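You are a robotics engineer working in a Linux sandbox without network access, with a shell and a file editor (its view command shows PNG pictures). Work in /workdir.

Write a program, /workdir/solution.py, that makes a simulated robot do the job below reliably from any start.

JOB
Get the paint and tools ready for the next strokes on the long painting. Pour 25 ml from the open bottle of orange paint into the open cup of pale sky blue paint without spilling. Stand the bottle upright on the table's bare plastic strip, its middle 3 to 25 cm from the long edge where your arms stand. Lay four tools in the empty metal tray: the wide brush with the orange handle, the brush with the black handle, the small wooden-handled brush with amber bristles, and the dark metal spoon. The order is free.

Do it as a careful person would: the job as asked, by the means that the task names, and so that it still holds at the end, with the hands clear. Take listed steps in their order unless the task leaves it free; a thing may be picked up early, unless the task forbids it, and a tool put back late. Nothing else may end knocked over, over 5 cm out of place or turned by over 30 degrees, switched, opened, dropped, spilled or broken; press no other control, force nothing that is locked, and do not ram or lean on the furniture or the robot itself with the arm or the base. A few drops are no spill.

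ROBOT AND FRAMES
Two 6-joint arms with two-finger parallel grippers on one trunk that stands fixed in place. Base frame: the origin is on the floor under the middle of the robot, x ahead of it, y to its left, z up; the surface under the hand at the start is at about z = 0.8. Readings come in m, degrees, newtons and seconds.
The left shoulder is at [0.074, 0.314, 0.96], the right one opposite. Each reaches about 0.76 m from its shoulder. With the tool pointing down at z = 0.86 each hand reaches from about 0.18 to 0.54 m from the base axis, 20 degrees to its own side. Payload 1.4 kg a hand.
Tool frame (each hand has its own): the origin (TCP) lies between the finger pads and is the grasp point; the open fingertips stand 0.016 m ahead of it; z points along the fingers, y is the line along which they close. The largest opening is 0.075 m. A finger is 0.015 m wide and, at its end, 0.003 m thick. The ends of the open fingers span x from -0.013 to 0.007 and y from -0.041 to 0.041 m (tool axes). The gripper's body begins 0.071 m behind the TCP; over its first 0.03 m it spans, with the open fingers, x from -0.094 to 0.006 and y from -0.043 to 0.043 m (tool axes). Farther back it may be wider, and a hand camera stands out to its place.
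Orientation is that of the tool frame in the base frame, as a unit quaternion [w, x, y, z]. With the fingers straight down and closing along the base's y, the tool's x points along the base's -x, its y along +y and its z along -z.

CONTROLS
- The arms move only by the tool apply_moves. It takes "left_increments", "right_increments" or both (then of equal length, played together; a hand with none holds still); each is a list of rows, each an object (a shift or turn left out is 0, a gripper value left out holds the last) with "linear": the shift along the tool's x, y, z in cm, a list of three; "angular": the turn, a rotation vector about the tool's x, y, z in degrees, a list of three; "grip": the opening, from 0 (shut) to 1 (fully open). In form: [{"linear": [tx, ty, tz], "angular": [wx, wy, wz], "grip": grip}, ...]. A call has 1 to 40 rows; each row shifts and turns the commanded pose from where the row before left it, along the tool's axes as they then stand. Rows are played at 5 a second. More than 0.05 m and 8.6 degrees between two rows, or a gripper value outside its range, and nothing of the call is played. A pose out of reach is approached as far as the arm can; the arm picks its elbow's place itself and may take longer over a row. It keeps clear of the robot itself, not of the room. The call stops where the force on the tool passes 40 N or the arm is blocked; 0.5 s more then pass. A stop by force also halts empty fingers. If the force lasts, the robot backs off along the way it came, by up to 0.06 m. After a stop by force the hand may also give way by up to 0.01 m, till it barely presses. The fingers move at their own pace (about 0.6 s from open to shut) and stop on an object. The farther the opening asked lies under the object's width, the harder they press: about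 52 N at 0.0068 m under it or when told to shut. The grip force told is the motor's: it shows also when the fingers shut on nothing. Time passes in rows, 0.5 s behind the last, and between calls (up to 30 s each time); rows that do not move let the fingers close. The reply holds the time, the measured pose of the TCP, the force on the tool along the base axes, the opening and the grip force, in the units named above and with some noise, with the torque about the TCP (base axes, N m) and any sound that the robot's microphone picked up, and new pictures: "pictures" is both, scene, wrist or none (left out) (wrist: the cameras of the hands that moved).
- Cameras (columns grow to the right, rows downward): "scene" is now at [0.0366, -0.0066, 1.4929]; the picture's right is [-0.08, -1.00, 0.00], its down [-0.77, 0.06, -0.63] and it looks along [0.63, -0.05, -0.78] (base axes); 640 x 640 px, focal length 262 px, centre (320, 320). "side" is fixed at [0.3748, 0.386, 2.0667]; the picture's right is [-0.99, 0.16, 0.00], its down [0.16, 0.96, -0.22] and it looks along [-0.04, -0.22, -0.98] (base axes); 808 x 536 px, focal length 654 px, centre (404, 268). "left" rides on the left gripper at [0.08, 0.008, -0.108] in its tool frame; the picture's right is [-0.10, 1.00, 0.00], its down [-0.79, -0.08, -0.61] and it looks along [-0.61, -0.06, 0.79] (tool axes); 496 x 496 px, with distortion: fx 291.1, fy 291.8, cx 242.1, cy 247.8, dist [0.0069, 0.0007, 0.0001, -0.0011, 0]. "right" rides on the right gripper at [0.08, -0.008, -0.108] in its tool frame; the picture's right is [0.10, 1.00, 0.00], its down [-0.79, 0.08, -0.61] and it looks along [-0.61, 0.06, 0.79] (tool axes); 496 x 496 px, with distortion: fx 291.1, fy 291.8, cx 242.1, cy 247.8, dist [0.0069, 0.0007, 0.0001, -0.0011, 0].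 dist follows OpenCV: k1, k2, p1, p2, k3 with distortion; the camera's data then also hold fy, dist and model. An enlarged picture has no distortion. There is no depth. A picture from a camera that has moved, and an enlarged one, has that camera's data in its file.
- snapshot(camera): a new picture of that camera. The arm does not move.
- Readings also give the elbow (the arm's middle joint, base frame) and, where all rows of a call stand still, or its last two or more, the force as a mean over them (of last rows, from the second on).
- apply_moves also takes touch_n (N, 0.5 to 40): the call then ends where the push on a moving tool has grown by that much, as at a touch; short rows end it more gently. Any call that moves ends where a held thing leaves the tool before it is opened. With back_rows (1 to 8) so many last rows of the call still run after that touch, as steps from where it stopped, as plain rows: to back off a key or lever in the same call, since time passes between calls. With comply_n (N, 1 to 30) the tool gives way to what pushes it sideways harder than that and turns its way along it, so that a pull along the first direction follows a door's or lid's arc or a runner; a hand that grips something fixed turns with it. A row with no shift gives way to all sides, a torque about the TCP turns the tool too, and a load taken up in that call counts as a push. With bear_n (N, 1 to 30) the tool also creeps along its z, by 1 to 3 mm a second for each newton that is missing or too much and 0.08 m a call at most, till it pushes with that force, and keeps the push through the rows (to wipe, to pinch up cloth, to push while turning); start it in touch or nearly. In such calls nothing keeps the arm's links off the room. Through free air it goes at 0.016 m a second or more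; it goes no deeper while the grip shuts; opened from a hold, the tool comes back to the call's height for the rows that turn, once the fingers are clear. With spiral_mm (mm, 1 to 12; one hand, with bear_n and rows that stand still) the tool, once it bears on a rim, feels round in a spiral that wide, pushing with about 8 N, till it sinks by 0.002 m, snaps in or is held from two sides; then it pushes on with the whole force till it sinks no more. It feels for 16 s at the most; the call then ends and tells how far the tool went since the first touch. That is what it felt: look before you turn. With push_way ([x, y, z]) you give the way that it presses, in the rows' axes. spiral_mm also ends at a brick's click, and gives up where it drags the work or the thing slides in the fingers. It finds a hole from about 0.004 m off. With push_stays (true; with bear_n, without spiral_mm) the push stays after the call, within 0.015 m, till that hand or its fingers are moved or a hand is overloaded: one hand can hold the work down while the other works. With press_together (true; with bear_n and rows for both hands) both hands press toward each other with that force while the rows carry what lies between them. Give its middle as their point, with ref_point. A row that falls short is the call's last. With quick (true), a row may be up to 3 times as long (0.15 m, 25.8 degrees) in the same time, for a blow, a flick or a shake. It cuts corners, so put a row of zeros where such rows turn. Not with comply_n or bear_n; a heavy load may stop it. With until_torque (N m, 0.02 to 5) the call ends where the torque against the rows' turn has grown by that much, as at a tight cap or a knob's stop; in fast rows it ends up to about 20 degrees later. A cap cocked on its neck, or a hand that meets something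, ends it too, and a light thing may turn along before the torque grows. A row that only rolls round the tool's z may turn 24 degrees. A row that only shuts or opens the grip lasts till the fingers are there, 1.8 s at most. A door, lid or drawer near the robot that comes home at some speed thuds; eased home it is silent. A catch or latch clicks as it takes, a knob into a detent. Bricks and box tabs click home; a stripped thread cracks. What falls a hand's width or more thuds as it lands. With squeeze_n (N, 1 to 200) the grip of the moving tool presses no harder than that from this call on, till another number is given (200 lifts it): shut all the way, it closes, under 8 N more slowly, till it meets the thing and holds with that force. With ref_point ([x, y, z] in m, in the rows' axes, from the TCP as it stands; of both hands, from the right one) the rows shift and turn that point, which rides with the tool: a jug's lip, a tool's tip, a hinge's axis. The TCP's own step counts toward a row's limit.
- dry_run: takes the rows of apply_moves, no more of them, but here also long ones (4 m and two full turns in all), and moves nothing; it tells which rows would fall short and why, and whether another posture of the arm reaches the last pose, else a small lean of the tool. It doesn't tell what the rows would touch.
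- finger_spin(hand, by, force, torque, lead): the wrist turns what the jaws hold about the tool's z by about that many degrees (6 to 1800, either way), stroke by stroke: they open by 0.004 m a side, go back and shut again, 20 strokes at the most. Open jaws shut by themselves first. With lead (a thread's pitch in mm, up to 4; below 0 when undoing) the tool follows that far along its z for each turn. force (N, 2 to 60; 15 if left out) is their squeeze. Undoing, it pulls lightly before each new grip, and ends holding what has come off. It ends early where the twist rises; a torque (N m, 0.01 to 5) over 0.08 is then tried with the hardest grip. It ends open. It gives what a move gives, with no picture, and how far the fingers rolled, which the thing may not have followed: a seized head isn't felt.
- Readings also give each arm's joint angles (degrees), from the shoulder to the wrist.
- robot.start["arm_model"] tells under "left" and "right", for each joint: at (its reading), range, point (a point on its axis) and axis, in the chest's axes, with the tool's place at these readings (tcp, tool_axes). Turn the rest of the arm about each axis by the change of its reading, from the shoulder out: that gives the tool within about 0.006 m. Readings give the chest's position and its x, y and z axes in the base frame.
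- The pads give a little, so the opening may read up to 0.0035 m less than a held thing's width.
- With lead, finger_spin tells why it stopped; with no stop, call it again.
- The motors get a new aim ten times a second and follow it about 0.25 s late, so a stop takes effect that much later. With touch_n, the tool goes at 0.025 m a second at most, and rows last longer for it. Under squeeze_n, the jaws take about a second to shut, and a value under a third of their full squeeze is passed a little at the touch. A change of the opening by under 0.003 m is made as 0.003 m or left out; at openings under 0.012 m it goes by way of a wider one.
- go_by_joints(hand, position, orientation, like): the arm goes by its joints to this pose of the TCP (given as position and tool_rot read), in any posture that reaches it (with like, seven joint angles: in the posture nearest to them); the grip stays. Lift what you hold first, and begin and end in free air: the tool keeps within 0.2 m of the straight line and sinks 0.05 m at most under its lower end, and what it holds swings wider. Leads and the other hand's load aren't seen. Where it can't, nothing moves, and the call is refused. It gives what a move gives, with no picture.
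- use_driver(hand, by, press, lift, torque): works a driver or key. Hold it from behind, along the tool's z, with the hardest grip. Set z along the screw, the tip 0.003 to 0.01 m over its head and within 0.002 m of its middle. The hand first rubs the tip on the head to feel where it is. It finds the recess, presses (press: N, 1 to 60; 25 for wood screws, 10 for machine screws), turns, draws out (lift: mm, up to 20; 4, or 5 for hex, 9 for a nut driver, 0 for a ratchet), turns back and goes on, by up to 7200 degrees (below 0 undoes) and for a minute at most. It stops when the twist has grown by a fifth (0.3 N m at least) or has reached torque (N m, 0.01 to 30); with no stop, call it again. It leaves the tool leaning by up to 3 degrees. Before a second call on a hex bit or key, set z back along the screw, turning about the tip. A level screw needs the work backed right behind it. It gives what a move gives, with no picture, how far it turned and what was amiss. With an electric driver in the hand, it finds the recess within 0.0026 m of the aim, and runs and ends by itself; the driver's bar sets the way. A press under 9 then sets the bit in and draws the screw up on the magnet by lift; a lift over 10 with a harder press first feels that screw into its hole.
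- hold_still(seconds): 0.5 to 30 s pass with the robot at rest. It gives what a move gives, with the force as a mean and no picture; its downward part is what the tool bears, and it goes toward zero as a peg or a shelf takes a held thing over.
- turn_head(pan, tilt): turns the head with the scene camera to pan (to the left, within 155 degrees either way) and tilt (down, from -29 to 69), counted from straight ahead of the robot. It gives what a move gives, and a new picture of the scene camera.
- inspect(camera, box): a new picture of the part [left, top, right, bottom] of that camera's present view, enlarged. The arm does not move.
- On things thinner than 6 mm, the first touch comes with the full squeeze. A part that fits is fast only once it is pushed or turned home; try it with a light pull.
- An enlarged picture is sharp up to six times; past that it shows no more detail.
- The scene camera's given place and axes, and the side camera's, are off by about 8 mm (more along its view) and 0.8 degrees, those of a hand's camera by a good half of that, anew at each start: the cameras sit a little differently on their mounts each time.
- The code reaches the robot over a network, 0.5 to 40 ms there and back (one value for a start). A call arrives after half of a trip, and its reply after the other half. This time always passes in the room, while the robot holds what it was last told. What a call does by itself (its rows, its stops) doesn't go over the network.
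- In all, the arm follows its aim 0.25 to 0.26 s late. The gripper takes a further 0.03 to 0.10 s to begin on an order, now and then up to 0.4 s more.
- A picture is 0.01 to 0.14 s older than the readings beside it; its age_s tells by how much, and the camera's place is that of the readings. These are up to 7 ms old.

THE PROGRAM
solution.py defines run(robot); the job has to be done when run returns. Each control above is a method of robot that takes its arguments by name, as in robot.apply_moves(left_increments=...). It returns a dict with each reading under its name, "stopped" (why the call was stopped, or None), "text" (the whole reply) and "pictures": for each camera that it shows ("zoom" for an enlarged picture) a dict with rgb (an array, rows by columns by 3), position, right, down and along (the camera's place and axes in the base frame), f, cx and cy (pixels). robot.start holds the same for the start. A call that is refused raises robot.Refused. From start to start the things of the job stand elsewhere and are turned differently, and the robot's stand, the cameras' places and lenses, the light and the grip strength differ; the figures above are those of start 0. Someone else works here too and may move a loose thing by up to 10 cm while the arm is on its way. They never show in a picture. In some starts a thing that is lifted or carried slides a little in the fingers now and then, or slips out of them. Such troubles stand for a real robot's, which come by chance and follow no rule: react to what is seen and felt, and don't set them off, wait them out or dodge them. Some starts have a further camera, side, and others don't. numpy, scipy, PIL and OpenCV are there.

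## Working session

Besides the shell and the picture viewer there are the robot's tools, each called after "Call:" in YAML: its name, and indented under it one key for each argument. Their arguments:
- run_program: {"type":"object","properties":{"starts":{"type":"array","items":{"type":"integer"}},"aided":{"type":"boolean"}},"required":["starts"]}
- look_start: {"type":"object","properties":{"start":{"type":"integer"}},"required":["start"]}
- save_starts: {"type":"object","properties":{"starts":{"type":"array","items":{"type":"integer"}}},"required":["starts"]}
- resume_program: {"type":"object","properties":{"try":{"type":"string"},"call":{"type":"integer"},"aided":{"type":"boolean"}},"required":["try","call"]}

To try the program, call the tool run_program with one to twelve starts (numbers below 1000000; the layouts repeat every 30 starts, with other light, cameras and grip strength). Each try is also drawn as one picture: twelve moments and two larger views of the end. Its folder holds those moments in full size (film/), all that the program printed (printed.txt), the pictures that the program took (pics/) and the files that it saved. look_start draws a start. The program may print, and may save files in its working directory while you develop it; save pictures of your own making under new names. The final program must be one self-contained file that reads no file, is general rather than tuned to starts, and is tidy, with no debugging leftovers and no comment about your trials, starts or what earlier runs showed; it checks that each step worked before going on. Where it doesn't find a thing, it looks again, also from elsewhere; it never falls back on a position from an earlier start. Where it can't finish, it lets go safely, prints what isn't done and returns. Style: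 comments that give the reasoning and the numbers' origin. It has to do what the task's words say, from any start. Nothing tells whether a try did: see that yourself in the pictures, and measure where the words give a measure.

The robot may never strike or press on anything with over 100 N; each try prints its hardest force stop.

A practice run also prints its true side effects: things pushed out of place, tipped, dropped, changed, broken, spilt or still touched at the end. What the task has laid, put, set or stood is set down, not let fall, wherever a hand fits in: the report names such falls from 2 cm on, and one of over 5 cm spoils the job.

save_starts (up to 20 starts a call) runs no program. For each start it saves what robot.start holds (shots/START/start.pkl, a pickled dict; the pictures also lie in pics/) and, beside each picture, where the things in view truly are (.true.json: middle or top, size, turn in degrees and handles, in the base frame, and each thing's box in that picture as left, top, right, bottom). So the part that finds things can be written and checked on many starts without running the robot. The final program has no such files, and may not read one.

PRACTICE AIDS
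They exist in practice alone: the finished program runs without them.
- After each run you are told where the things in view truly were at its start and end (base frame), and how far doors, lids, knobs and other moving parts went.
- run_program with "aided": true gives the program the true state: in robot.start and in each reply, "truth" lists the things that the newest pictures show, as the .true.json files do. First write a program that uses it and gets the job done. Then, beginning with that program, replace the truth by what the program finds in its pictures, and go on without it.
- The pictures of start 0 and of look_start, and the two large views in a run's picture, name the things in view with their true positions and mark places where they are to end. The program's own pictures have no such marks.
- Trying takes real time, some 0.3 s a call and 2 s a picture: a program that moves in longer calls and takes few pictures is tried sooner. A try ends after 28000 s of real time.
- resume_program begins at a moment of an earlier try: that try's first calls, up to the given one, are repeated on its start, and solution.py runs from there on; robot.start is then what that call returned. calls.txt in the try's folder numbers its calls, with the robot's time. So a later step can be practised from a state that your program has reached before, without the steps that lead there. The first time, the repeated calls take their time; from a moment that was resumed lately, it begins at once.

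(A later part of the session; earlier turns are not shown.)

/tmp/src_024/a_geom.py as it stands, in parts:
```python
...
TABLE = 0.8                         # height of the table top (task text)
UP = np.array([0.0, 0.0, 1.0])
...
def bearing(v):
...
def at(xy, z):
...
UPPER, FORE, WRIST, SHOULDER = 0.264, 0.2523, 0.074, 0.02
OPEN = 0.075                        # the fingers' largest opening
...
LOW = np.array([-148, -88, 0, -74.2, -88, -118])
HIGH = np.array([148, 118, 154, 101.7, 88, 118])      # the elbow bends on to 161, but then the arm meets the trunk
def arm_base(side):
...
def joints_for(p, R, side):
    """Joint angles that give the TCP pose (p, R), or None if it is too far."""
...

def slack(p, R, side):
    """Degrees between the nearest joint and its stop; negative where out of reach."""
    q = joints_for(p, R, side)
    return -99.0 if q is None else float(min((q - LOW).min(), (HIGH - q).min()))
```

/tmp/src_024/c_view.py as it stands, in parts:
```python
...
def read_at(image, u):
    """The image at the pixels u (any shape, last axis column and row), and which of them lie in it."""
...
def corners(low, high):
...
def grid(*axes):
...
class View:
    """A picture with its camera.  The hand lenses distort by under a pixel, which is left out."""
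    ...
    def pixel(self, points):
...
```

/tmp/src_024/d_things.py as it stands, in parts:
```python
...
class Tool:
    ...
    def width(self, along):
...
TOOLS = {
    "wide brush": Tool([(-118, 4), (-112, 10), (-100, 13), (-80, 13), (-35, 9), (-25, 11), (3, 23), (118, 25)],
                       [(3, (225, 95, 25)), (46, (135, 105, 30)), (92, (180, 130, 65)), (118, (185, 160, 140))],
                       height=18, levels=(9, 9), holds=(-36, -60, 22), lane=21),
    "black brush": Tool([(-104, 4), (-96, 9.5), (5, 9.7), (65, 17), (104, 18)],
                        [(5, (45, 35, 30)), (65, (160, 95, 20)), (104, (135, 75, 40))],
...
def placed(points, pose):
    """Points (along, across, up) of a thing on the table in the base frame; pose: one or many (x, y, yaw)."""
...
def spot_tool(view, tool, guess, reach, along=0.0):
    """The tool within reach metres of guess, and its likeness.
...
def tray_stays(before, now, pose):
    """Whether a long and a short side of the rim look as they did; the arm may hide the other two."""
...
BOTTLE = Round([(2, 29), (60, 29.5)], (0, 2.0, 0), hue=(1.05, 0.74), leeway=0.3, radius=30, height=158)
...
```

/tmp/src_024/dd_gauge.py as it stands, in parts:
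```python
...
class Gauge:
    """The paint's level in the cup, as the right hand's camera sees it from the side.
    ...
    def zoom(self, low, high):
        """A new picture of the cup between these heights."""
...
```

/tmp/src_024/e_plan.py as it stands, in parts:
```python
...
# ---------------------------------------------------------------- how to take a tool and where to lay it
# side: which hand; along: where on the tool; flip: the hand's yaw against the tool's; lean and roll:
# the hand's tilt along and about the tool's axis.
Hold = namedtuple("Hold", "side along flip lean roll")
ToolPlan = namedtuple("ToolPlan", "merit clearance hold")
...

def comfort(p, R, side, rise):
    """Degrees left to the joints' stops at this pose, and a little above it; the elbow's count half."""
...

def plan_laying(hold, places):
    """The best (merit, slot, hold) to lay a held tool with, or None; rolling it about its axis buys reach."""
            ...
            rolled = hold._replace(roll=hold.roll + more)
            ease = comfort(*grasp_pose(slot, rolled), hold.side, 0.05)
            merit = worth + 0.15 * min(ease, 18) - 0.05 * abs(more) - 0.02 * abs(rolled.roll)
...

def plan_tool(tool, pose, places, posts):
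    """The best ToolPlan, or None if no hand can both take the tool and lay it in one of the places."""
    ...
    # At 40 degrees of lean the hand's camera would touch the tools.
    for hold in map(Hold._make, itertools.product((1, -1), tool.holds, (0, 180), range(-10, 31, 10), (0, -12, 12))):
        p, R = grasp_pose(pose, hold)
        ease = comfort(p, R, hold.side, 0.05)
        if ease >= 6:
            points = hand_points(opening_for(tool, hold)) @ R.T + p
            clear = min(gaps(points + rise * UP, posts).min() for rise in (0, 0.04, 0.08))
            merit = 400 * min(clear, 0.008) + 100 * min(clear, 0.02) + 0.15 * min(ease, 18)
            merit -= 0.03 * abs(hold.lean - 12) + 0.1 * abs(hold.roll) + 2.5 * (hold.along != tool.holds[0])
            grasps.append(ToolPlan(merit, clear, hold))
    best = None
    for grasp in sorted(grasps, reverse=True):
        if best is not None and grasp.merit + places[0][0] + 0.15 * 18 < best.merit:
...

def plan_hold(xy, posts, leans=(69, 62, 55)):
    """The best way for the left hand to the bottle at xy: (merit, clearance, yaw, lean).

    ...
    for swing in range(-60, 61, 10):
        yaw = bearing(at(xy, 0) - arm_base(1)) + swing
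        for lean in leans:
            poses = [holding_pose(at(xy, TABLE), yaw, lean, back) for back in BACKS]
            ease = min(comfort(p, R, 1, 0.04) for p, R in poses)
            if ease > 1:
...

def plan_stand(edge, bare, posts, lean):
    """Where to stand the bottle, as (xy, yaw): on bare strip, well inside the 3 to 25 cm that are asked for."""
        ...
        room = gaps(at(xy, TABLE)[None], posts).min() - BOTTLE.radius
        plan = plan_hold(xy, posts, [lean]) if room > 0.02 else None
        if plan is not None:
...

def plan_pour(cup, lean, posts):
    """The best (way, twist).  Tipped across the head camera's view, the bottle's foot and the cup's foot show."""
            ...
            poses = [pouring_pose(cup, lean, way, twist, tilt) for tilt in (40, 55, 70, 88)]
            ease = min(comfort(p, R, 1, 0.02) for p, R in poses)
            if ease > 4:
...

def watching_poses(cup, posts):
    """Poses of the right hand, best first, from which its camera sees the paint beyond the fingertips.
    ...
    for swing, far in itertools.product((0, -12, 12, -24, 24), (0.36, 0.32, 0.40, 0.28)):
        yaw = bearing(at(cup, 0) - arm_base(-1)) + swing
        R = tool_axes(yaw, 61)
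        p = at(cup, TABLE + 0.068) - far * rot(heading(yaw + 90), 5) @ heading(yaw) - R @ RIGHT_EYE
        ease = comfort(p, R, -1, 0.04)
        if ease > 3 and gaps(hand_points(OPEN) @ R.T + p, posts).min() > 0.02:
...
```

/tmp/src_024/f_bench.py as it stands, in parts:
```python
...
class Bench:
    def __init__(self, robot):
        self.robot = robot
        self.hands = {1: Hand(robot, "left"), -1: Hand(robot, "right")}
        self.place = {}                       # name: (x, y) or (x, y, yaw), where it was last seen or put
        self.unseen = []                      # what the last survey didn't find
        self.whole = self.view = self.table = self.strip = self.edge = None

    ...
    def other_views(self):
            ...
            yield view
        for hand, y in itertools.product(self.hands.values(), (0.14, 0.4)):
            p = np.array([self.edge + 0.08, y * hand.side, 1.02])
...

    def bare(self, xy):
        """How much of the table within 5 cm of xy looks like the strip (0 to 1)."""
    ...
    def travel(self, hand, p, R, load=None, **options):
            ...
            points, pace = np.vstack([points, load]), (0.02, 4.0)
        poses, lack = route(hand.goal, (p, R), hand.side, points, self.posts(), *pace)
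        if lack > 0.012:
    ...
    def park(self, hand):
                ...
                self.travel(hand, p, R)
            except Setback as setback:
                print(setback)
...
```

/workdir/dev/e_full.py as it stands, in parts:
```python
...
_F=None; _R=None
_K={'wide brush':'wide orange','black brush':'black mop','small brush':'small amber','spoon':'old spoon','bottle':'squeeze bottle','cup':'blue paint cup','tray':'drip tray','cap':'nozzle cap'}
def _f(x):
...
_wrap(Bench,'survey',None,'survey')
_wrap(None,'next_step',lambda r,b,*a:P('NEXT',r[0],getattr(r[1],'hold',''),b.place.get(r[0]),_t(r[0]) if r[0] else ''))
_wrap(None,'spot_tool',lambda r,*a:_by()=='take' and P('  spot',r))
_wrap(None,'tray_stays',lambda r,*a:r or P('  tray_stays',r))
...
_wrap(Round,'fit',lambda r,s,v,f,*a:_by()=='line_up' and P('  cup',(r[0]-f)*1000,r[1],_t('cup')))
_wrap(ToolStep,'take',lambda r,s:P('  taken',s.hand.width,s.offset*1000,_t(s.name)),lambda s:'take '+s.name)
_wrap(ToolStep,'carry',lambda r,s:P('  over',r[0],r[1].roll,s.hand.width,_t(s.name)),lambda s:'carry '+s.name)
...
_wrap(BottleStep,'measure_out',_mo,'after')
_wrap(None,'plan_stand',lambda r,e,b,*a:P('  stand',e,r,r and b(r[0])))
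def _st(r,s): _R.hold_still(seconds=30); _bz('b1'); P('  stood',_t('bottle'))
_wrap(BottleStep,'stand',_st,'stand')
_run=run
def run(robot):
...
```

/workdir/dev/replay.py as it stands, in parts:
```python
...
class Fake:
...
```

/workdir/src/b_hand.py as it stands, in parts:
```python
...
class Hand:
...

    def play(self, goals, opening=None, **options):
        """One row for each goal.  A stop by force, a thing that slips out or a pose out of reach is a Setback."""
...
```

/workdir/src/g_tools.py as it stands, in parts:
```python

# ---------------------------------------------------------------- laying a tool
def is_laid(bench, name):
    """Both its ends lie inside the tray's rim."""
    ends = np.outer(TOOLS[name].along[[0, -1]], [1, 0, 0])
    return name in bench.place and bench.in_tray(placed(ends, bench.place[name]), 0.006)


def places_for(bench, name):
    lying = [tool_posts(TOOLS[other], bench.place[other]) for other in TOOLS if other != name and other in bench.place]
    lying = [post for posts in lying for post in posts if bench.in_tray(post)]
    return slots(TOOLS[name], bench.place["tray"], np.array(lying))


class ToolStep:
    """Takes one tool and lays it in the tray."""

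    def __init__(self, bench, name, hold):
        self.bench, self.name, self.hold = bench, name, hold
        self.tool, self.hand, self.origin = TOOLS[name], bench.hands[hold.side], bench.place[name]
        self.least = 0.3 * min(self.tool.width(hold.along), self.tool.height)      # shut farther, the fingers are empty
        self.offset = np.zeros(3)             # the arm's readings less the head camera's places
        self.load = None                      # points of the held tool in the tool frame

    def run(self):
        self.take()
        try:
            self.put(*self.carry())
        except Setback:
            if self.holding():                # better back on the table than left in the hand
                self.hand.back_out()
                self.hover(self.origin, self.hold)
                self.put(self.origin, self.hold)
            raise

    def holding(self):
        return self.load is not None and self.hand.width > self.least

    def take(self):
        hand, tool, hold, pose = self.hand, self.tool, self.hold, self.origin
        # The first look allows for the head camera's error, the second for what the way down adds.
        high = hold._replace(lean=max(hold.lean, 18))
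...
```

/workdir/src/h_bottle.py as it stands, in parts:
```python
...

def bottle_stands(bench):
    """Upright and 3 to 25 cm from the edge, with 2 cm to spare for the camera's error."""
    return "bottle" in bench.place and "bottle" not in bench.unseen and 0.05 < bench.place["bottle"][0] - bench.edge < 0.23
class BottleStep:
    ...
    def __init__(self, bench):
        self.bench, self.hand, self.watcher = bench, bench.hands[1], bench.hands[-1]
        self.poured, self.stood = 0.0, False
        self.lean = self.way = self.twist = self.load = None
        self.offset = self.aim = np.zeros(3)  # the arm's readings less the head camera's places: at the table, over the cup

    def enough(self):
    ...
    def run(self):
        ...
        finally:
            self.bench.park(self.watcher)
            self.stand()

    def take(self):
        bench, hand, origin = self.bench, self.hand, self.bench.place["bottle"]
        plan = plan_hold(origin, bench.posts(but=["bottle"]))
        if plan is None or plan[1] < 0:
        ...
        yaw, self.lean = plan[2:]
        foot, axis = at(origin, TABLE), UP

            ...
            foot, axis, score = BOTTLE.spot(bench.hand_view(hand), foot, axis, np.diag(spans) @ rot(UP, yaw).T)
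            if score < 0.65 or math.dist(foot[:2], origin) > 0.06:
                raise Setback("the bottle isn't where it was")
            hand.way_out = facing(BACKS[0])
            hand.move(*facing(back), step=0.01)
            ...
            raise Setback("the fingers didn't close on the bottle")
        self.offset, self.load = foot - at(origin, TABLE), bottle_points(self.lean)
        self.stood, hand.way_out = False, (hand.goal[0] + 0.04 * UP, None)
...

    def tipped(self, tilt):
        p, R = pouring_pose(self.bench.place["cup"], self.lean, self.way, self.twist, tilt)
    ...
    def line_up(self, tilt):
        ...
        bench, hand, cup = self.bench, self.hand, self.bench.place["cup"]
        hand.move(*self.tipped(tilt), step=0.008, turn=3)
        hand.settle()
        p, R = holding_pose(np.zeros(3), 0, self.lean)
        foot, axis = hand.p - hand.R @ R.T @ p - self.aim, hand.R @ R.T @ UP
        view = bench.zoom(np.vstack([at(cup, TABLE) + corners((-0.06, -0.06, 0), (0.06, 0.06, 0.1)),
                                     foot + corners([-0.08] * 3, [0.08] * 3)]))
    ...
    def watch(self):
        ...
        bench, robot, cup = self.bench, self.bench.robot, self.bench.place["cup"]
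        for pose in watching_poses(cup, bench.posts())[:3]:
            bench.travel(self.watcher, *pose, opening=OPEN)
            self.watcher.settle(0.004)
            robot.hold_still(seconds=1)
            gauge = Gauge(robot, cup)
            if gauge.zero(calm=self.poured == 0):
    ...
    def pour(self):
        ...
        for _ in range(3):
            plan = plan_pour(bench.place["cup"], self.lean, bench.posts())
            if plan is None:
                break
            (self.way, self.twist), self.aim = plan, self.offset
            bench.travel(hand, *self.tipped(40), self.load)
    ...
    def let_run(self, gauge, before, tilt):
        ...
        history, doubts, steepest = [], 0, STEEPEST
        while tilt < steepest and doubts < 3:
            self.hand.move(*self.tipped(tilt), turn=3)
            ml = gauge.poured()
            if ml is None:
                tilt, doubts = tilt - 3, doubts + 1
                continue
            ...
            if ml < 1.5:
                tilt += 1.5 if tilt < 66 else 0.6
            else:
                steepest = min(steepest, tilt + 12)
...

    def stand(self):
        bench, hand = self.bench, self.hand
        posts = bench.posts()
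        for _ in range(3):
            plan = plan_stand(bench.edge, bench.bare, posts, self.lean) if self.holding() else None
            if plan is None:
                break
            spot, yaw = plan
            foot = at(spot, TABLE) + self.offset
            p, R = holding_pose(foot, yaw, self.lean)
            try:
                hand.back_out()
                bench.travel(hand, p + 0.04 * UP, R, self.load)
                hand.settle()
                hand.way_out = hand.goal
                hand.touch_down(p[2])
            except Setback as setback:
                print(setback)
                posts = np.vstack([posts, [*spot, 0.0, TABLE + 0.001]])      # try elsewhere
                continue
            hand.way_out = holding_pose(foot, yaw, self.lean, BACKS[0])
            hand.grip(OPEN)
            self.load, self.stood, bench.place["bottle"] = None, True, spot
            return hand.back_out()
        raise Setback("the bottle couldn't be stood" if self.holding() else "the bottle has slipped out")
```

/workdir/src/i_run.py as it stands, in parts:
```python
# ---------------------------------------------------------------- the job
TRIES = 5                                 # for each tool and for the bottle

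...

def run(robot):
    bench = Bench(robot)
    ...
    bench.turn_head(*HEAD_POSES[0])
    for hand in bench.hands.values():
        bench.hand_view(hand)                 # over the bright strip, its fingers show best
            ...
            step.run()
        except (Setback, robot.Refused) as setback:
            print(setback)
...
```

```bash
cd /workdir; python3 - <<'E'
def sub(f,a,b,n=1):
    s=open('src/'+f).read(); assert s.count(a)>=1,(f,a); assert n!=1 or s.count(a)==1,(f,a,s.count(a)); open('src/'+f,'w').write(s.replace(a,b))
def cut(f,a,b,new=''):
    s=open('src/'+f).read(); i=s.index(a); j=len(s) if b is None else s.index(b,i); open('src/'+f,'w').write(s[:i]+new+s[j:])

cut('a_geom.py','\n\ndef slack(',None)
sub('b_hand.py','''    def play(''','''    def comfort(self, p, R, rise):
        """Degrees left to the joints' stops at this pose (in the head camera's places) and so far above it.

        For the stretched elbow it counts the reach that is left, 2 mm as one degree.
        """
        least = 99.0
        for q in (joints_for(p + self.offset + up * UP, R, self.side) for up in (0, rise)):
            if q is None:
                return -99.0
            reach = (UPPER + FORE) * (1 - math.cos(math.radians(q[2] / 2)))
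            least = min(least, (q - LOW).min(), (HIGH - q).min(), reach / 0.002)
        return least

    def play(''')

# ---- plans
cut('e_plan.py','def comfort(','def plan_laying')
sub('e_plan.py','''# side: which hand; along: where on the tool; flip: the hand's yaw against the tool's; lean and roll:
# the hand's tilt along and about the tool's axis.
Hold = namedtuple("Hold", "side along flip lean roll")''','''# along: where on the tool; flip: the hand's yaw against the tool's; lean and roll: the hand's tilt
# along and about the tool's axis.
Hold = namedtuple("Hold", "hand along flip lean roll")''')
sub('e_plan.py','comfort(*grasp_pose(slot, rolled), hold.side, 0.05)','hold.hand.comfort(*grasp_pose(slot, rolled), 0.05)')
sub('e_plan.py','def plan_tool(tool, pose, places, posts):','def plan_tool(hands, tool, pose, places, posts):')
sub('e_plan.py','itertools.product((1, -1), tool.holds,','itertools.product(hands, tool.holds,')
sub('e_plan.py','comfort(p, R, hold.side, 0.05)','hold.hand.comfort(p, R, 0.05)')
sub('e_plan.py','''            points = hand_points(opening_for(tool, hold)) @ R.T + p
            clear = min(gaps(points + rise * UP, posts).min() for rise in (0, 0.04, 0.08))
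''','''            points = hand_points(opening_for(tool, hold)) @ R.T + p
            clear = min(gaps(points + rise * UP, posts).min() for rise in (0, 0.04, 0.08))
            if clear < -0.003:                # more than the fingers can nudge aside
                continue
''')
sub('e_plan.py','sorted(grasps, reverse=True)','sorted(grasps, key=lambda grasp: -grasp.merit) if places else ()')
sub('e_plan.py','def plan_hold(xy, posts,','def plan_hold(hand, xy, posts,')
sub('e_plan.py','bearing(at(xy, 0) - arm_base(1)) + swing','bearing(at(xy, 0) - arm_base(hand.side)) + swing')
sub('e_plan.py','The best way for the left hand to the bottle','The best way to the bottle')
sub('e_plan.py','min(comfort(p, R, 1, 0.04)','min(hand.comfort(p, R, 0.04)')
sub('e_plan.py','def plan_stand(edge,','def plan_stand(hand, edge,')
sub('e_plan.py','plan_hold(xy, posts, [lean])','plan_hold(hand, xy, posts, [lean])')
sub('e_plan.py','def plan_pour(cup,','def plan_pour(hand, cup,')
sub('e_plan.py','min(comfort(p, R, 1, 0.02)','min(hand.comfort(p, R, 0.02)')
sub('e_plan.py','def watching_poses(cup, posts):','def watching_poses(hand, cup, posts):')
sub('e_plan.py','bearing(at(cup, 0) - arm_base(-1)) + swing','bearing(at(cup, 0) - arm_base(hand.side)) + swing')
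sub('e_plan.py','comfort(p, R, -1, 0.04)','hand.comfort(p, R, 0.04)')

# ---- bench
sub('f_bench.py','''        self.hands = {1: Hand(robot, "left"), -1: Hand(robot, "right")}
''','''        self.hands = self.left, self.right = Hand(robot, "left"), Hand(robot, "right")
''')
sub('f_bench.py','self.hands.values()','self.hands')
sub('f_bench.py','''        self.whole = self.view''','''        self.set_down = set()                 # what a hand has set down and hasn't taken up since
        self.offsets = [np.zeros(2)]          # all that the hands have measured
        self.whole = self.view''')
sub('f_bench.py','''    def bare(self''','''    def confirm(self, name, seen, score):
        """Checks a hand's first sight of a thing against the head camera's.

        The cameras and arms put up to 35 mm between the two, much the same each time.  A new offset
        may as well mean that the thing has been moved, so it only counts once it is seen again.
        """
        offset = seen[:2] - self.place[name][:2]
        if score < 0.62 or np.linalg.norm(offset) > 0.055:
            raise Setback(f"the {name} isn't where it was")
        self.offsets.append(offset)
        if np.linalg.norm(self.offsets[:-1] - offset, axis=1).min() > 0.02:
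            raise Setback(f"the {name} needs a second look")

    def take_up(self, name):
        del self.place[name]
        self.set_down.discard(name)

    def put_down(self, name, pose):
        self.place[name] = pose
        self.set_down.add(name)

    def bare(self''')
sub('f_bench.py','''points, self.posts(), *pace)''','''points, self.posts() + (*hand.offset[:2], 0, 0), *pace)''')

open('src/g_tools.py','w').write('''

# ---------------------------------------------------------------- laying a tool
def lies_in_tray(bench, name):
    """Both its ends are seen inside the tray's rim."""
    ends = np.outer(TOOLS[name].along[[0, -1]], [1, 0, 0])
    return name in bench.place and name not in bench.unseen and bench.in_tray(placed(ends, bench.place[name]), 0.006)


def tray_places(bench, name):
    lying = [tool_posts(TOOLS[other], bench.place[other]) for other in TOOLS if other != name and other in bench.place]
    lying = [post for posts in lying for post in posts if bench.in_tray(post)]
    return slots(TOOLS[name], bench.place["tray"], np.array(lying))


def halfway_places(bench, name):
    """Free places on the strip, where the other hand can take a tool over; nearer the tray is better."""
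    tool, posts, options = TOOLS[name], bench.posts(but=[name]), []
    for slot in grid(bench.edge + np.array([0.12, 0.16]), np.arange(-0.3, 0.31, 0.03), np.arange(0, 360, 45)).reshape(-1, 3):
        room = gaps(placed(np.outer(tool.beads[:, 0], [1, 0, 0]), slot), posts).min() - tool.half.max()
        if room > 0.015 and not bench.in_tray(slot):
            options.append((100 * min(room, 0.03) - 20 * math.dist(slot[:2], bench.place["tray"][:2]) - 20 * abs(slot[1]), slot))
    return sorted(options, key=lambda option: -option[0])


class ToolStep:
    """Takes one tool and lays it in one of the places that the function places gives."""

    def __init__(self, bench, name, hold, places):
        self.bench, self.name, self.hold, self.places = bench, name, hold, places
        self.tool, self.hand, self.origin = TOOLS[name], hold.hand, bench.place[name]
        self.least = 0.3 * min(self.tool.width(hold.along), self.tool.height)      # shut farther, the fingers are empty
        self.load = None                      # points of the held tool in the tool frame

    def run(self):
        self.take()
        try:
            self.put(*self.carry())
        except Setback:
            if self.holding():                # better back on the table than left in the hand
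                self.hand.back_out()
                self.hover(self.origin, self.hold)
                self.put(self.origin, self.hold)
            raise

    def holding(self):
        return self.load is not None and self.hand.width > self.least

    def look(self, pose, reach):
        self.hand.settle(0.004)
        return spot_tool(self.bench.hand_view(self.hand), self.tool, pose, reach, self.hold.along)

    def take(self):
        bench, hand, tool, hold = self.bench, self.hand, self.tool, self.hold
        # The first look allows for the head camera's error, the second for what the way down adds.
        pose = self.origin + at(hand.offset, 0)
        p, R = grasp_pose(pose, hold._replace(lean=max(hold.lean, 18)))
        bench.travel(hand, p + 0.085 * UP, R, opening=OPEN)
        pose, score = self.look(pose, 0.06)
        bench.confirm(self.name, pose, score)
        hand.offset, hand.way_out = at(pose - self.origin, 0), hand.goal
        if plan_laying(hold, self.places(bench, self.name)) is None:
            raise Setback(f"the {hand.name} hand wouldn't reach far enough with the {self.name}")
        p, R = grasp_pose(pose, hold)
        hand.move(p + 0.035 * UP, R, opening=opening_for(tool, hold))
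        pose, score = self.look(pose, 0.02)
        if score < 0.62:
            raise Setback(f"the {self.name} isn't where it was")
        p, R = grasp_pose(pose, hold)
        hand.move(p + 0.035 * UP, R)
        hand.settle()
        hand.way_out = p + 0.06 * UP, R
        hand.touch_down(p[2])
        hand.grip(0, squeeze_n=200)
        if not self.least < hand.width < tool.width(hold.along) + 0.014:
            hand.grip(opening_for(tool, hold))
            raise Setback(f"the fingers didn't close on the {self.name}")
        outline = [(a, b * half, up) for a, half in tool.beads for b in (-1, 1) for up in (0, tool.height)]
        hand.offset, self.load = at(pose - self.origin, 0), (placed(outline, pose) - p) @ R
        bench.take_up(self.name)
        hand.back_out()

    def hover(self, pose, hold):
        p, R = grasp_pose(pose, hold)
        self.bench.travel(self.hand, p + self.hand.offset + 0.05 * UP, R, self.load)
        self.hand.settle()

    def carry(self):
        """Over its place, once the tray is seen to be there still; returns that place and the hold."""
        bench = self.bench
        for _ in range(3):
            laying = plan_laying(self.hold, self.places(bench, self.name))
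            if laying is None:
                break
            self.hover(*laying[1:])
            tray = bench.place["tray"]
            if tray_stays(bench.view, bench.zoom(corners((*(tray[:2] - 0.2), TABLE), (*(tray[:2] + 0.2), TABLE))), tray):
                return laying[1:]
            self.hover(self.origin, self.hold)
            bench.view = bench.head_view()
            if "tray" in bench.locate(bench.view, ["tray", *(name for name in TOOLS if name in bench.place)]):
                break
        raise Setback("the tray isn't to be reached or seen")

    def put(self, pose, hold):
        hand = self.hand
        if not self.holding():
            raise Setback(f"the {self.name} has slipped out")
        hand.way_out = hand.goal
        hand.move(hand.goal[0] - 0.01 * UP)
        hand.touch_down(grasp_pose(pose, hold)[0][2])
        hand.grip(hand.width + 0.016)         # no wider, for the neighbours' sake
        self.load = None
        self.bench.put_down(self.name, pose)
        hand.back_out()
''')

# ---- the held bottle's swing
open('src/dd_gauge.py','a').write('''

class Swing:
    """How far the held bottle has turned between the fingers, by the width of its lower part in that hand's picture."""
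    OUTS = np.arange(0.012, 0.055, 0.0002)

    def __init__(self, robot, foot, axis, held_at):
        self.robot, self.lever = robot, held_at - 0.03
        view = self.view()
        toward = (view.eye - foot) @ (np.eye(3) - np.outer(axis, axis))
        self.far = np.linalg.norm(toward)
        side, height, out = grid([-1, 1], np.linspace(0.014, 0.046, 17), self.OUTS).transpose(3, 0, 1, 2)[..., None]
        self.pixels = view.pixel(foot + height * axis + side * out * np.cross(axis, toward) / self.far)
        self.first = self.distance(view)

    def view(self):
        return View(self.robot.snapshot(camera="left")["pictures"]["left"])

    def distance(self, view):
        """Its wall is a paler margin outside the paint: the edge that counts has paint 7 mm inside it and none beyond."""
        red = read_at(view.tones, self.pixels)[0][..., 1]
        paint, inner, outer, beyond = (np.roll(red, -steps, -1)[..., 35:-35] for steps in (-35, -4, 4, 35))
        edge = np.tanh((inner - outer) / 0.2) + np.tanh((paint - outer) / 0.7) - np.tanh((outer - beyond).clip(0) / 0.3)
        half = self.OUTS[35 + edge.argmax(-1)].mean(0)
        clear = np.median(edge.max(-1), axis=1).min() > 1.1 and np.median(np.abs(half - np.median(half))) < 0.0015
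        return BOTTLE.radius * math.hypot(1, self.far / np.median(half)) if clear else math.nan

    def degrees(self):
        """Its foot's turn away from the camera since the first picture, to about 2 degrees; nan if it doesn't show."""
        return math.degrees((self.distance(self.view()) - self.first) / self.lever)
''')

f='h_bottle.py'
sub(f,'''def bottle_stands(bench):
    """Upright''','''def bottle_stands(bench):
    """Seen upright''')
sub(f,'bench.hands[1], bench.hands[-1]','bench.left, bench.right')
sub(f,'''        self.poured, self.stood = 0.0, False
        self.lean = self.way = self.twist = self.load = None
        self.offset = self.aim = np.zeros(3)  # the arm's readings less the head camera's places: at the table, over the cup
''','''        self.poured = 0.0
        self.lean = self.first_lean = self.swing = self.way = self.twist = self.load = None
        self.aim = None                       # the hand's offset over the cup
''')
sub(f,'''            self.bench.park(self.watcher)
            self.stand()''','''            self.bench.park(self.watcher)
            if self.holding():
                self.stand()''')
sub(f,'plan_hold(origin,','plan_hold(hand, origin,')
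sub(f,'foot, axis = at(origin, TABLE), UP','foot, axis = at(origin + hand.offset[:2], TABLE), UP')
sub(f,'''            if score < 0.65 or math.dist(foot[:2], origin) > 0.06:
                raise Setback("the bottle isn't where it was")
''','''            if score < 0.65:
                raise Setback("the bottle isn't where it was")
            if back == BACKS[0]:
                bench.confirm("bottle", foot, score)
''')
cut(f,'        self.offset, self.load = foot','    def tipped(','''        hand.offset, hand.way_out = foot - at(origin, TABLE), (hand.goal[0] + 0.04 * UP, None)
        self.swing, self.first_lean = Swing(bench.robot, *self.held(), HOLD), self.lean
        self.load = bottle_points(self.lean)
        bench.take_up("bottle")
        hand.back_out()

    def held(self):
        """The held bottle's foot and axis, by the arm's readings."""
        p, R = holding_pose(np.zeros(3), 0, self.lean)
        return self.hand.p - self.hand.R @ R.T @ p, self.hand.R @ R.T @ UP

    def slid(self):
        """Whether the bottle has turned between the fingers; from then on its new lean in the hand counts."""
        lean = self.first_lean - self.swing.degrees()
        if not 4 < abs(lean - self.lean) < 35:
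            return False
        self.lean, self.load = lean, bottle_points(lean)
        return True

''')
sub(f,'''        hand.move(*self.tipped(tilt), step=0.008, turn=3)
        hand.settle()
        p, R = holding_pose(np.zeros(3), 0, self.lean)
        foot, axis = hand.p - hand.R @ R.T @ p - self.aim, hand.R @ R.T @ UP
''','''        self.slid()
        hand.move(*self.tipped(tilt), step=0.008, turn=3)
        hand.settle()
        foot, axis = self.held()
        foot = foot - self.aim
''')
sub(f,'''        for pose in watching_poses(cup, bench.posts())[:3]:
            bench.travel(self.watcher, *pose, opening=OPEN)''','''        for p, R in watching_poses(self.watcher, cup, bench.posts())[:3]:
            bench.travel(self.watcher, p + self.watcher.offset, R, opening=OPEN)''')
sub(f,'Gauge(robot, cup)','Gauge(robot, cup + self.watcher.offset[:2])')
sub(f,'plan_pour(bench.place','plan_pour(hand, bench.place')
sub(f,'plan, self.offset','plan, hand.offset')
sub(f,'''        while tilt < steepest and doubts < 3:
''','''        while tilt < steepest and doubts < 3:
            p, R = self.tipped(tilt)
            if self.hand.comfort(p - self.hand.offset, R, 0) < 1:
                raise Setback("the hand can't tip the bottle far enough")
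''')
sub(f,'''            self.hand.move(*self.tipped(tilt), turn=3)
            ml =''','''            self.hand.move(p, R, turn=3)
            ml =''')
sub(f,'''                tilt += 1.5 if tilt < 66 else 0.6
''','''                tilt += -3 if self.slid() else 1.5 if tilt < 66 else 0.6
''')
cut(f,'    def stand(self):',None,'''    def stand(self):
        bench, hand = self.bench, self.hand
        posts = bench.posts()
        for _ in range(5):
            lean = min(self.lean, 72)         # beyond, the hand's camera would come down first
            plan = plan_stand(hand, bench.edge, bench.bare, posts, lean) if self.holding() else None
            if plan is None:
                break
            spot, yaw = plan
            foot = at(spot, TABLE) + hand.offset
            p, R = holding_pose(foot, yaw, lean)
            try:
                hand.back_out()
                bench.travel(hand, p + 0.04 * UP, R, self.load)
                if self.slid():
                    continue
                hand.settle()
                hand.way_out = hand.goal
                hand.touch_down(p[2])
            except Setback as setback:
                print(setback)
                posts = np.vstack([posts, [*spot, 0.0, TABLE + 0.001]])      # try elsewhere
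                continue
            hand.way_out = holding_pose(foot, yaw, lean, BACKS[0])
            hand.grip(OPEN)
            self.load = None
            bench.put_down("bottle", spot)
            return hand.back_out()
        raise Setback("the bottle couldn't be stood")
''')

f='i_run.py'
cut(f,'TRIES = 5','def run(robot)','''TRIES = 6                                 # for each tool and for the bottle


def undone(bench, bottle):
    names = [name for name in TOOLS if not lies_in_tray(bench, name)]
    return names + ["bottle"] * (not (bottle.enough() and bottle_stands(bench)))


def next_step(bench, bottle, tries):
    """(name, step), both None if nothing more can be done.

    Tools come first, the roomiest one first: each makes room for the rest.  What has only fallen
    into its place is taken up again and set down.
    """
    names = [name for name in (*TOOLS, "bottle") if name in undone(bench, bottle) or name not in bench.set_down]
    names = [name for name in names if name not in bench.unseen and tries[name] < TRIES]
    for places in (tray_places, halfway_places):
        plans = {name: plan_tool(bench.hands, TOOLS[name], bench.place[name], places(bench, name), bench.posts(but=[name]))
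                 for name in names if name in TOOLS and "tray" not in bench.unseen
                 and (places is tray_places or not lies_in_tray(bench, name))}
        name = max((name for name in plans if plans[name] is not None), default=None,
                   key=lambda name: (-tries[name], min(plans[name].clearance, 0.012)))
        if "bottle" in names and (name is None or plans[name].clearance < 0.008 and tries["bottle"] == 0):
            return "bottle", bottle
        if name is not None:
            return name, ToolStep(bench, name, plans[name].hold, places)
    return None, None


''')
sub(f,'bench.hands.values()','bench.hands',2)
sub(f,'except (Setback, robot.Refused) as setback','except Setback as setback')
E
cat > /tmp/p3.py <<'E'
from data import *
from tab import T
import time
globals().update(lib())
K={'wide brush':'wide','black brush':'black','small brush':'small','spoon':'spoon'}
b=Bench.__new__(Bench); b.unseen=[]; rng=np.random.default_rng(int(sys.argv[1])); sig=float(sys.argv[2])
b.hands=b.left,b.right=Hand.__new__(Hand),Hand.__new__(Hand); b.left.side=1; b.right.side=-1
class B: 
    stood=False
    def enough(s): return s.stood
for s in range(30):
    for h in b.hands: h.offset=at(rng.normal(size=2)*sig+[sig,0],0)
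    b.set_down=set()
    t={k:T[s][1].get(n) for k,n in NAME.items()}; xy=lambda k:np.array(t[k]['centre'][:2])
    b.place={n:np.array([*xy(k),t[k]['yaw']+180*(k=='spoon')]) for n,k in K.items() if t[k]}
    b.place.update(tray=np.array([*xy('tray'),t['tray']['yaw']]),bottle=xy('bottle'),cup=xy('cup'))
    if t['cap']: b.place['cap']=xy('cap')
    if len(sys.argv)>3: b.place['tray']=b.place['tray']+[0,float(sys.argv[3]),0]; b.place.pop('small brush',0); b.unseen=['small brush']
    b.edge=t['strip']['top'][0]-0.145; bo=B(); out='%2d'%s; t0=time.process_time(); tr=Counter()
    while True:
        n,st=next_step(b,bo,tr)
        if n is None: break
        tr[n]+=1; L=b.left
        if n=='bottle':
            m,c,yaw,lean=plan_hold(L,b.place['bottle'],b.posts(['bottle'])); e=min(L.comfort(*holding_pose(at(b.place['bottle'],TABLE),yaw,lean,k),0.04) for k in BACKS); del b.place['bottle']
            W=watching_poses(b.right,b.place['cup'],b.posts()); sp=plan_stand(L,b.edge,lambda x:1,b.posts(),lean); b.put_down('bottle',sp[0]); bo.stood=True
            out+=' B c%.0f l%d e%.0f %s w%d %.2f|'%(c*1e3,lean,e,plan_pour(L,b.place['cup'],lean,b.posts(['bottle'])) is not None,len(W),sp[0][0]-b.edge)
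        else:
            h=st.hold; c=gaps(hand_points(opening_for(TOOLS[n],h))@grasp_pose(b.place[n],h)[1].T+grasp_pose(b.place[n],h)[0],b.posts([n])).min(); l=plan_laying(h,st.places(b,n)); b.put_down(n,l[1])
            out+=' %s%s c%.0f%s%s%s%s|'%(n[:2],'LR'[h.hand.side<0],c*1e3,' r%d'%h.roll if h.roll else '',' R%d'%l[2].roll if l[2].roll else '',' ALT' if h.along!=TOOLS[n].holds[0] else '',' RELAY' if st.places is halfway_places else '')
    print(out,undone(b,bo),'%.0fs'%(time.process_time()-t0))
E
./py /tmp/p3.py 0 0.01
```

```text
 0 blR c24| smR c70| spL c56| wiL c11 R20| B c47 l69 e25 True w5 0.13| [] 3s
 1 wiL c22| smR c95| spL c26| B c60 l69 e12 True w5 0.13| blL c4| [] 3s
 2 wiL c35| blR c24| smR c83| spL c53| B c34 l69 e25 True w5 0.13| [] 3s
 3 wiR c17| blR c27| smR c82| spR c102| B c14 l69 e13 True w5 0.13| [] 4s
 4 wiR c34| blR c24| smR c62| spL c21 R10| B c61 l69 e11 True w5 0.13| [] 6s
 5 wiL c22| blL c14| smR c54| spL c9| B c62 l69 e14 True w5 0.13| [] 3s
 6 wiR c49| blR c25| smR c19| spL c39 R10| B c16 l69 e24 True w5 0.13| [] 4s
 7 wiR c30| blR c59| smR c71| spL c74| B c48 l69 e15 True w5 0.13| [] 4s
 8 wiL c34| blR c32| smR c53| spL c27| B c54 l69 e14 True w5 0.13| [] 5s
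 9 wiL c27| blR c22| smR c33| spL c40| B c51 l69 e13 True w5 0.13| [] 3s
10 wiL c28| blR c24| smR c94| spL c12 R10| B c35 l69 e26 True w5 0.13| [] 4s
11 wiL c22| blR c20| smR c79| spL c19 r-12 R-12| B c45 l69 e13 True w5 0.13| [] 3s
12 wiL c22| blR c24| smR c48| spL c29| B c62 l69 e13 True w5 0.13| [] 3s
13 wiL c22 R10| blR c15| smR c80| spL c29 r-12 R-12| B c51 l69 e9 True w5 0.13| [] 4s
14 wiR c24 r-12 R-12 ALT| blR c43| smR c19| spL c96| B c59 l69 e16 True w5 0.13| [] 3s
15 wiL c21| blL c28| smR c34| spL c29| B c41 l69 e17 True w5 0.13| [] 3s
16 wiL c34| blL c24 R-10| smR c26| spL c55| B c71 l69 e8 True w5 0.13| [] 3s
17 wiL c26 R10| blR c19| smR c34| spL c69| B c56 l69 e8 True w5 0.15| [] 3s
18 wiR c31| smR c55| spL c21 R20| B c108 l69 e9 True w5 0.13| blR c7| [] 4s
19 wiL c21| blR c24| smR c78| spL c24| B c38 l69 e9 True w5 0.13| [] 3s
20 wiL c23| blR c15| smR c49| spL c68| B c46 l69 e8 True w5 0.13| [] 3s
21 wiL c36| blL c28| smR c69| spL c61| B c26 l69 e25 True w5 0.13| [] 3s
22 wiL c36| blL c24| smR c108| spL c28| B c37 l69 e16 True w5 0.13| [] 3s
23 wiL c39| blR c13| smR c31| spL c65| B c16 l69 e28 True w5 0.13| [] 3s
24 wiR c22| blR c25| smR c35| spL c73 R10| B c29 l69 e8 True w5 0.13| [] 4s
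25 wiR c19| blR c40| smR c81| spL c44 R10| B c25 l69 e23 True w5 0.13| [] 3s
26 wiR c20| blR c25| smR c48| spL c23 R-10| B c51 l69 e13 True w5 0.13| [] 3s
27 wiL c46 R10| blL c24 R-10| smR c65| spL c31| B c56 l69 e8 True w5 0.13| [] 3s
28 wiR c39| blR c19| smR c81| spL c43 R10| B c37 l69 e25 True w5 0.13| [] 3s
29 wiL c33| blL c24| smR c79| spL c28| B c43 l69 e11 True w5 0.13| [] 2s
```

```bash
cd /workdir; python3 - <<'E'
def sub(f,a,b,n=1):
    s=open('src/'+f).read(); assert s.count(a)>=1,(f,a); assert n!=1 or s.count(a)==1,(f,a,s.count(a)); open('src/'+f,'w').write(s.replace(a,b))
sub('h_bottle.py','''    def run(self):
        self.take()''','''    def run(self):
        self.load = None
        self.take()''')
E
./py /tmp/p3.py 1 0.012 -0.1 | cut -c1-170 & ./py /tmp/p3.py 2 0.02 > /tmp/o2; wait; grep -E "RELAY|False|w0|\['" /tmp/o2
```

```text
 0 wiR c28 r-12 R-12| blR c83| spL c82 R-20| B c47 l69 e27 True w5 0.13| ['small brush'] 5s
 1 wiL c34 R-10| blR c88| spL c26| B c59 l69 e8 True w5 0.13| ['small brush'] 3s
 2 wiL c34 R-10| blR c93| spL c54| B c34 l69 e29 True w5 0.13| ['small brush'] 5s
 3 wiR c17| blR c81| spR c122| B c14 l69 e17 True w5 0.13| ['small brush'] 4s
 4 wiR c34| blR c97| spL c20 R-20 ALT| B c41 l69 e8 True w5 0.13| ['small brush'] 20s
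 5 wiL c34 R-10| blR c93| spL c12| B c62 l69 e13 True w5 0.13| ['small brush'] 3s
 6 wiR c49| blR c112| spR c48| B c16 l69 e15 True w5 0.13| ['small brush'] 9s
 7 wiR c21 r-12 R-12| blR c88| spL c74 R20| B c48 l69 e17 True w5 0.13| ['small brush'] 9s
 8 wiR c34| blR c82| spL c31| B c49 l69 e10 True w5 0.13| ['small brush'] 6s
 9 wiR c26| blR c87| spL c40 R-20| B c51 l69 e12 True w5 0.13| ['small brush'] 4s
10 wiR c24 r12 R12| blR c89| spL c38 R-20| B c35 l69 e23 True w5 0.13| ['small brush'] 8s
11 wiL c39 R-10| blR c82| spL c19 r-12 R-2| B c45 l69 e13 True w5 0.15| ['small brush'] 2s
12 wiL c35 R-10| blR c83| spL c43| B c62 l69 e12 True w5 0.13| ['small brush'] 3s
13 wiR c23 r-12 R-12| blR c93| spL c32 R20| B c51 l69 e11 True w5 0.13| ['small brush'] 10s
14 wiR c24 r-12 R-12 ALT| blR c83| spL c96 R-20| B c59 l69 e18 True w5 0.13| ['small brush'] 6s
15 wiL c21| blR c68| spL c29| B c41 l69 e20 True w5 0.13| ['small brush'] 3s
16 wiL c34 R-20| blR c93| spL c93 R10| B c71 l69 e8 True w5 0.13| ['small brush'] 4s
17 wiL c26 R20| blR c93| spL c69 R-10| B c45 l69 e9 True w5 0.13| ['small brush'] 3s
18 wiR c31| blR c93| spR c47 r-12 R-12 ALT| B c101 l69 e13 True w5 0.13| ['small brush'] 8s
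19 wiR c20| blR c102| spL c60| B c35 l69 e12 True w5 0.13| ['small brush'] 3s
20 wiL c22 R20| blR c99| spL c84 R-10| B c46 l69 e9 True w5 0.13| ['small brush'] 4s
21 wiL c34 R-10| blR c114| spL c98| B c26 l69 e30 True w5 0.13| ['small brush'] 4s
22 wiL c34 R-10| blR c105| spL c48| B c37 l69 e17 True w5 0.13| ['small brush'] 3s
23 wiR c39| blR c101| spL c74 R10| B c16 l69 e30 True w5 0.13| ['small brush'] 3s
24 wiR c35| blR c77| spR c33 r-12 R-12| B c29 l69 e7 True w5 0.13| ['small brush'] 7s
25 wiR c19| blR c55| spL c64 R20| B c25 l69 e21 True w5 0.13| ['small brush'] 6s
26 wiR c20| blR c87| spL c11 R-20| B c51 l69 e13 True w5 0.13| ['small brush'] 7s
27 wiR c16 r-12 R-12 ALT| blR c108| spL c49 R20| B c57 l69 e15 True w5 0.13| ['small brush'] 7s
28 wiR c39| blR c79| spL c63 R20| B c37 l69 e26 True w5 0.13| ['small brush'] 6s
29 wiL c33 R10| blR c83| spL c46 R-10| B c43 l69 e8 True w5 0.13| ['small brush'] 2s
```

```bash
cd /workdir; python3 - <<'E'
s=open('dev/e_full.py').read()
s=s.replace("getattr(r[1],'hold','')","(r[1].hand.name[0],*r[1].hold[1:],r[1].places.__name__[:4]) if hasattr(r[1],'hold') else ''")
s=s.replace("_by()=='take' and P('  spot',r)","_by()=='look' and P('  spot',r)")
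s=s.replace("s.offset*1000","s.hand.offset*1000").replace("lambda r,e,b,*a:P('  stand'","lambda r,h,e,b,*a:P('  stand'")
s=s.replace("_run=run","""_SW=[]
_wrap(Swing,'degrees',lambda r,s:_SW.append('%.0f'%r))
_wrap(BottleStep,'slid',lambda r,s:r and P('  SLID',s.lean,_t('bottle'),getattr(s,'_t',0)))
_wrap(BottleStep,'run',lambda r,s:(P('  swings',' '.join(_SW)),_SW.clear()))
_wrap(Bench,'confirm')
_run=run""")
open('dev/e_full.py','w').write(s)
E
./build e_full; cat > dev/brief.py <<'E'
import sys,re
for run in sys.argv[1:]:
    print('==',run[5:])
    for l in open(run+'/notes.txt'):
        l=l.rstrip()
        if 'pour ' in l:
            v=l.split('pour ')[1].split(); k=next((i for i,x in enumerate(v) if x.split(':')[1]!='X' and float(x.split(':')[1])>0.5),len(v))
            print('  pour',v[0],'..',' '.join(v[max(k-2,1):]))
        elif '!!' in l or 'SLID' in l or 'swings' in l or 'tray_stays' in l or ('unseen' in l and 'unseen ()' not in l): print(l[:200])
E
```

```text
(no output)
```

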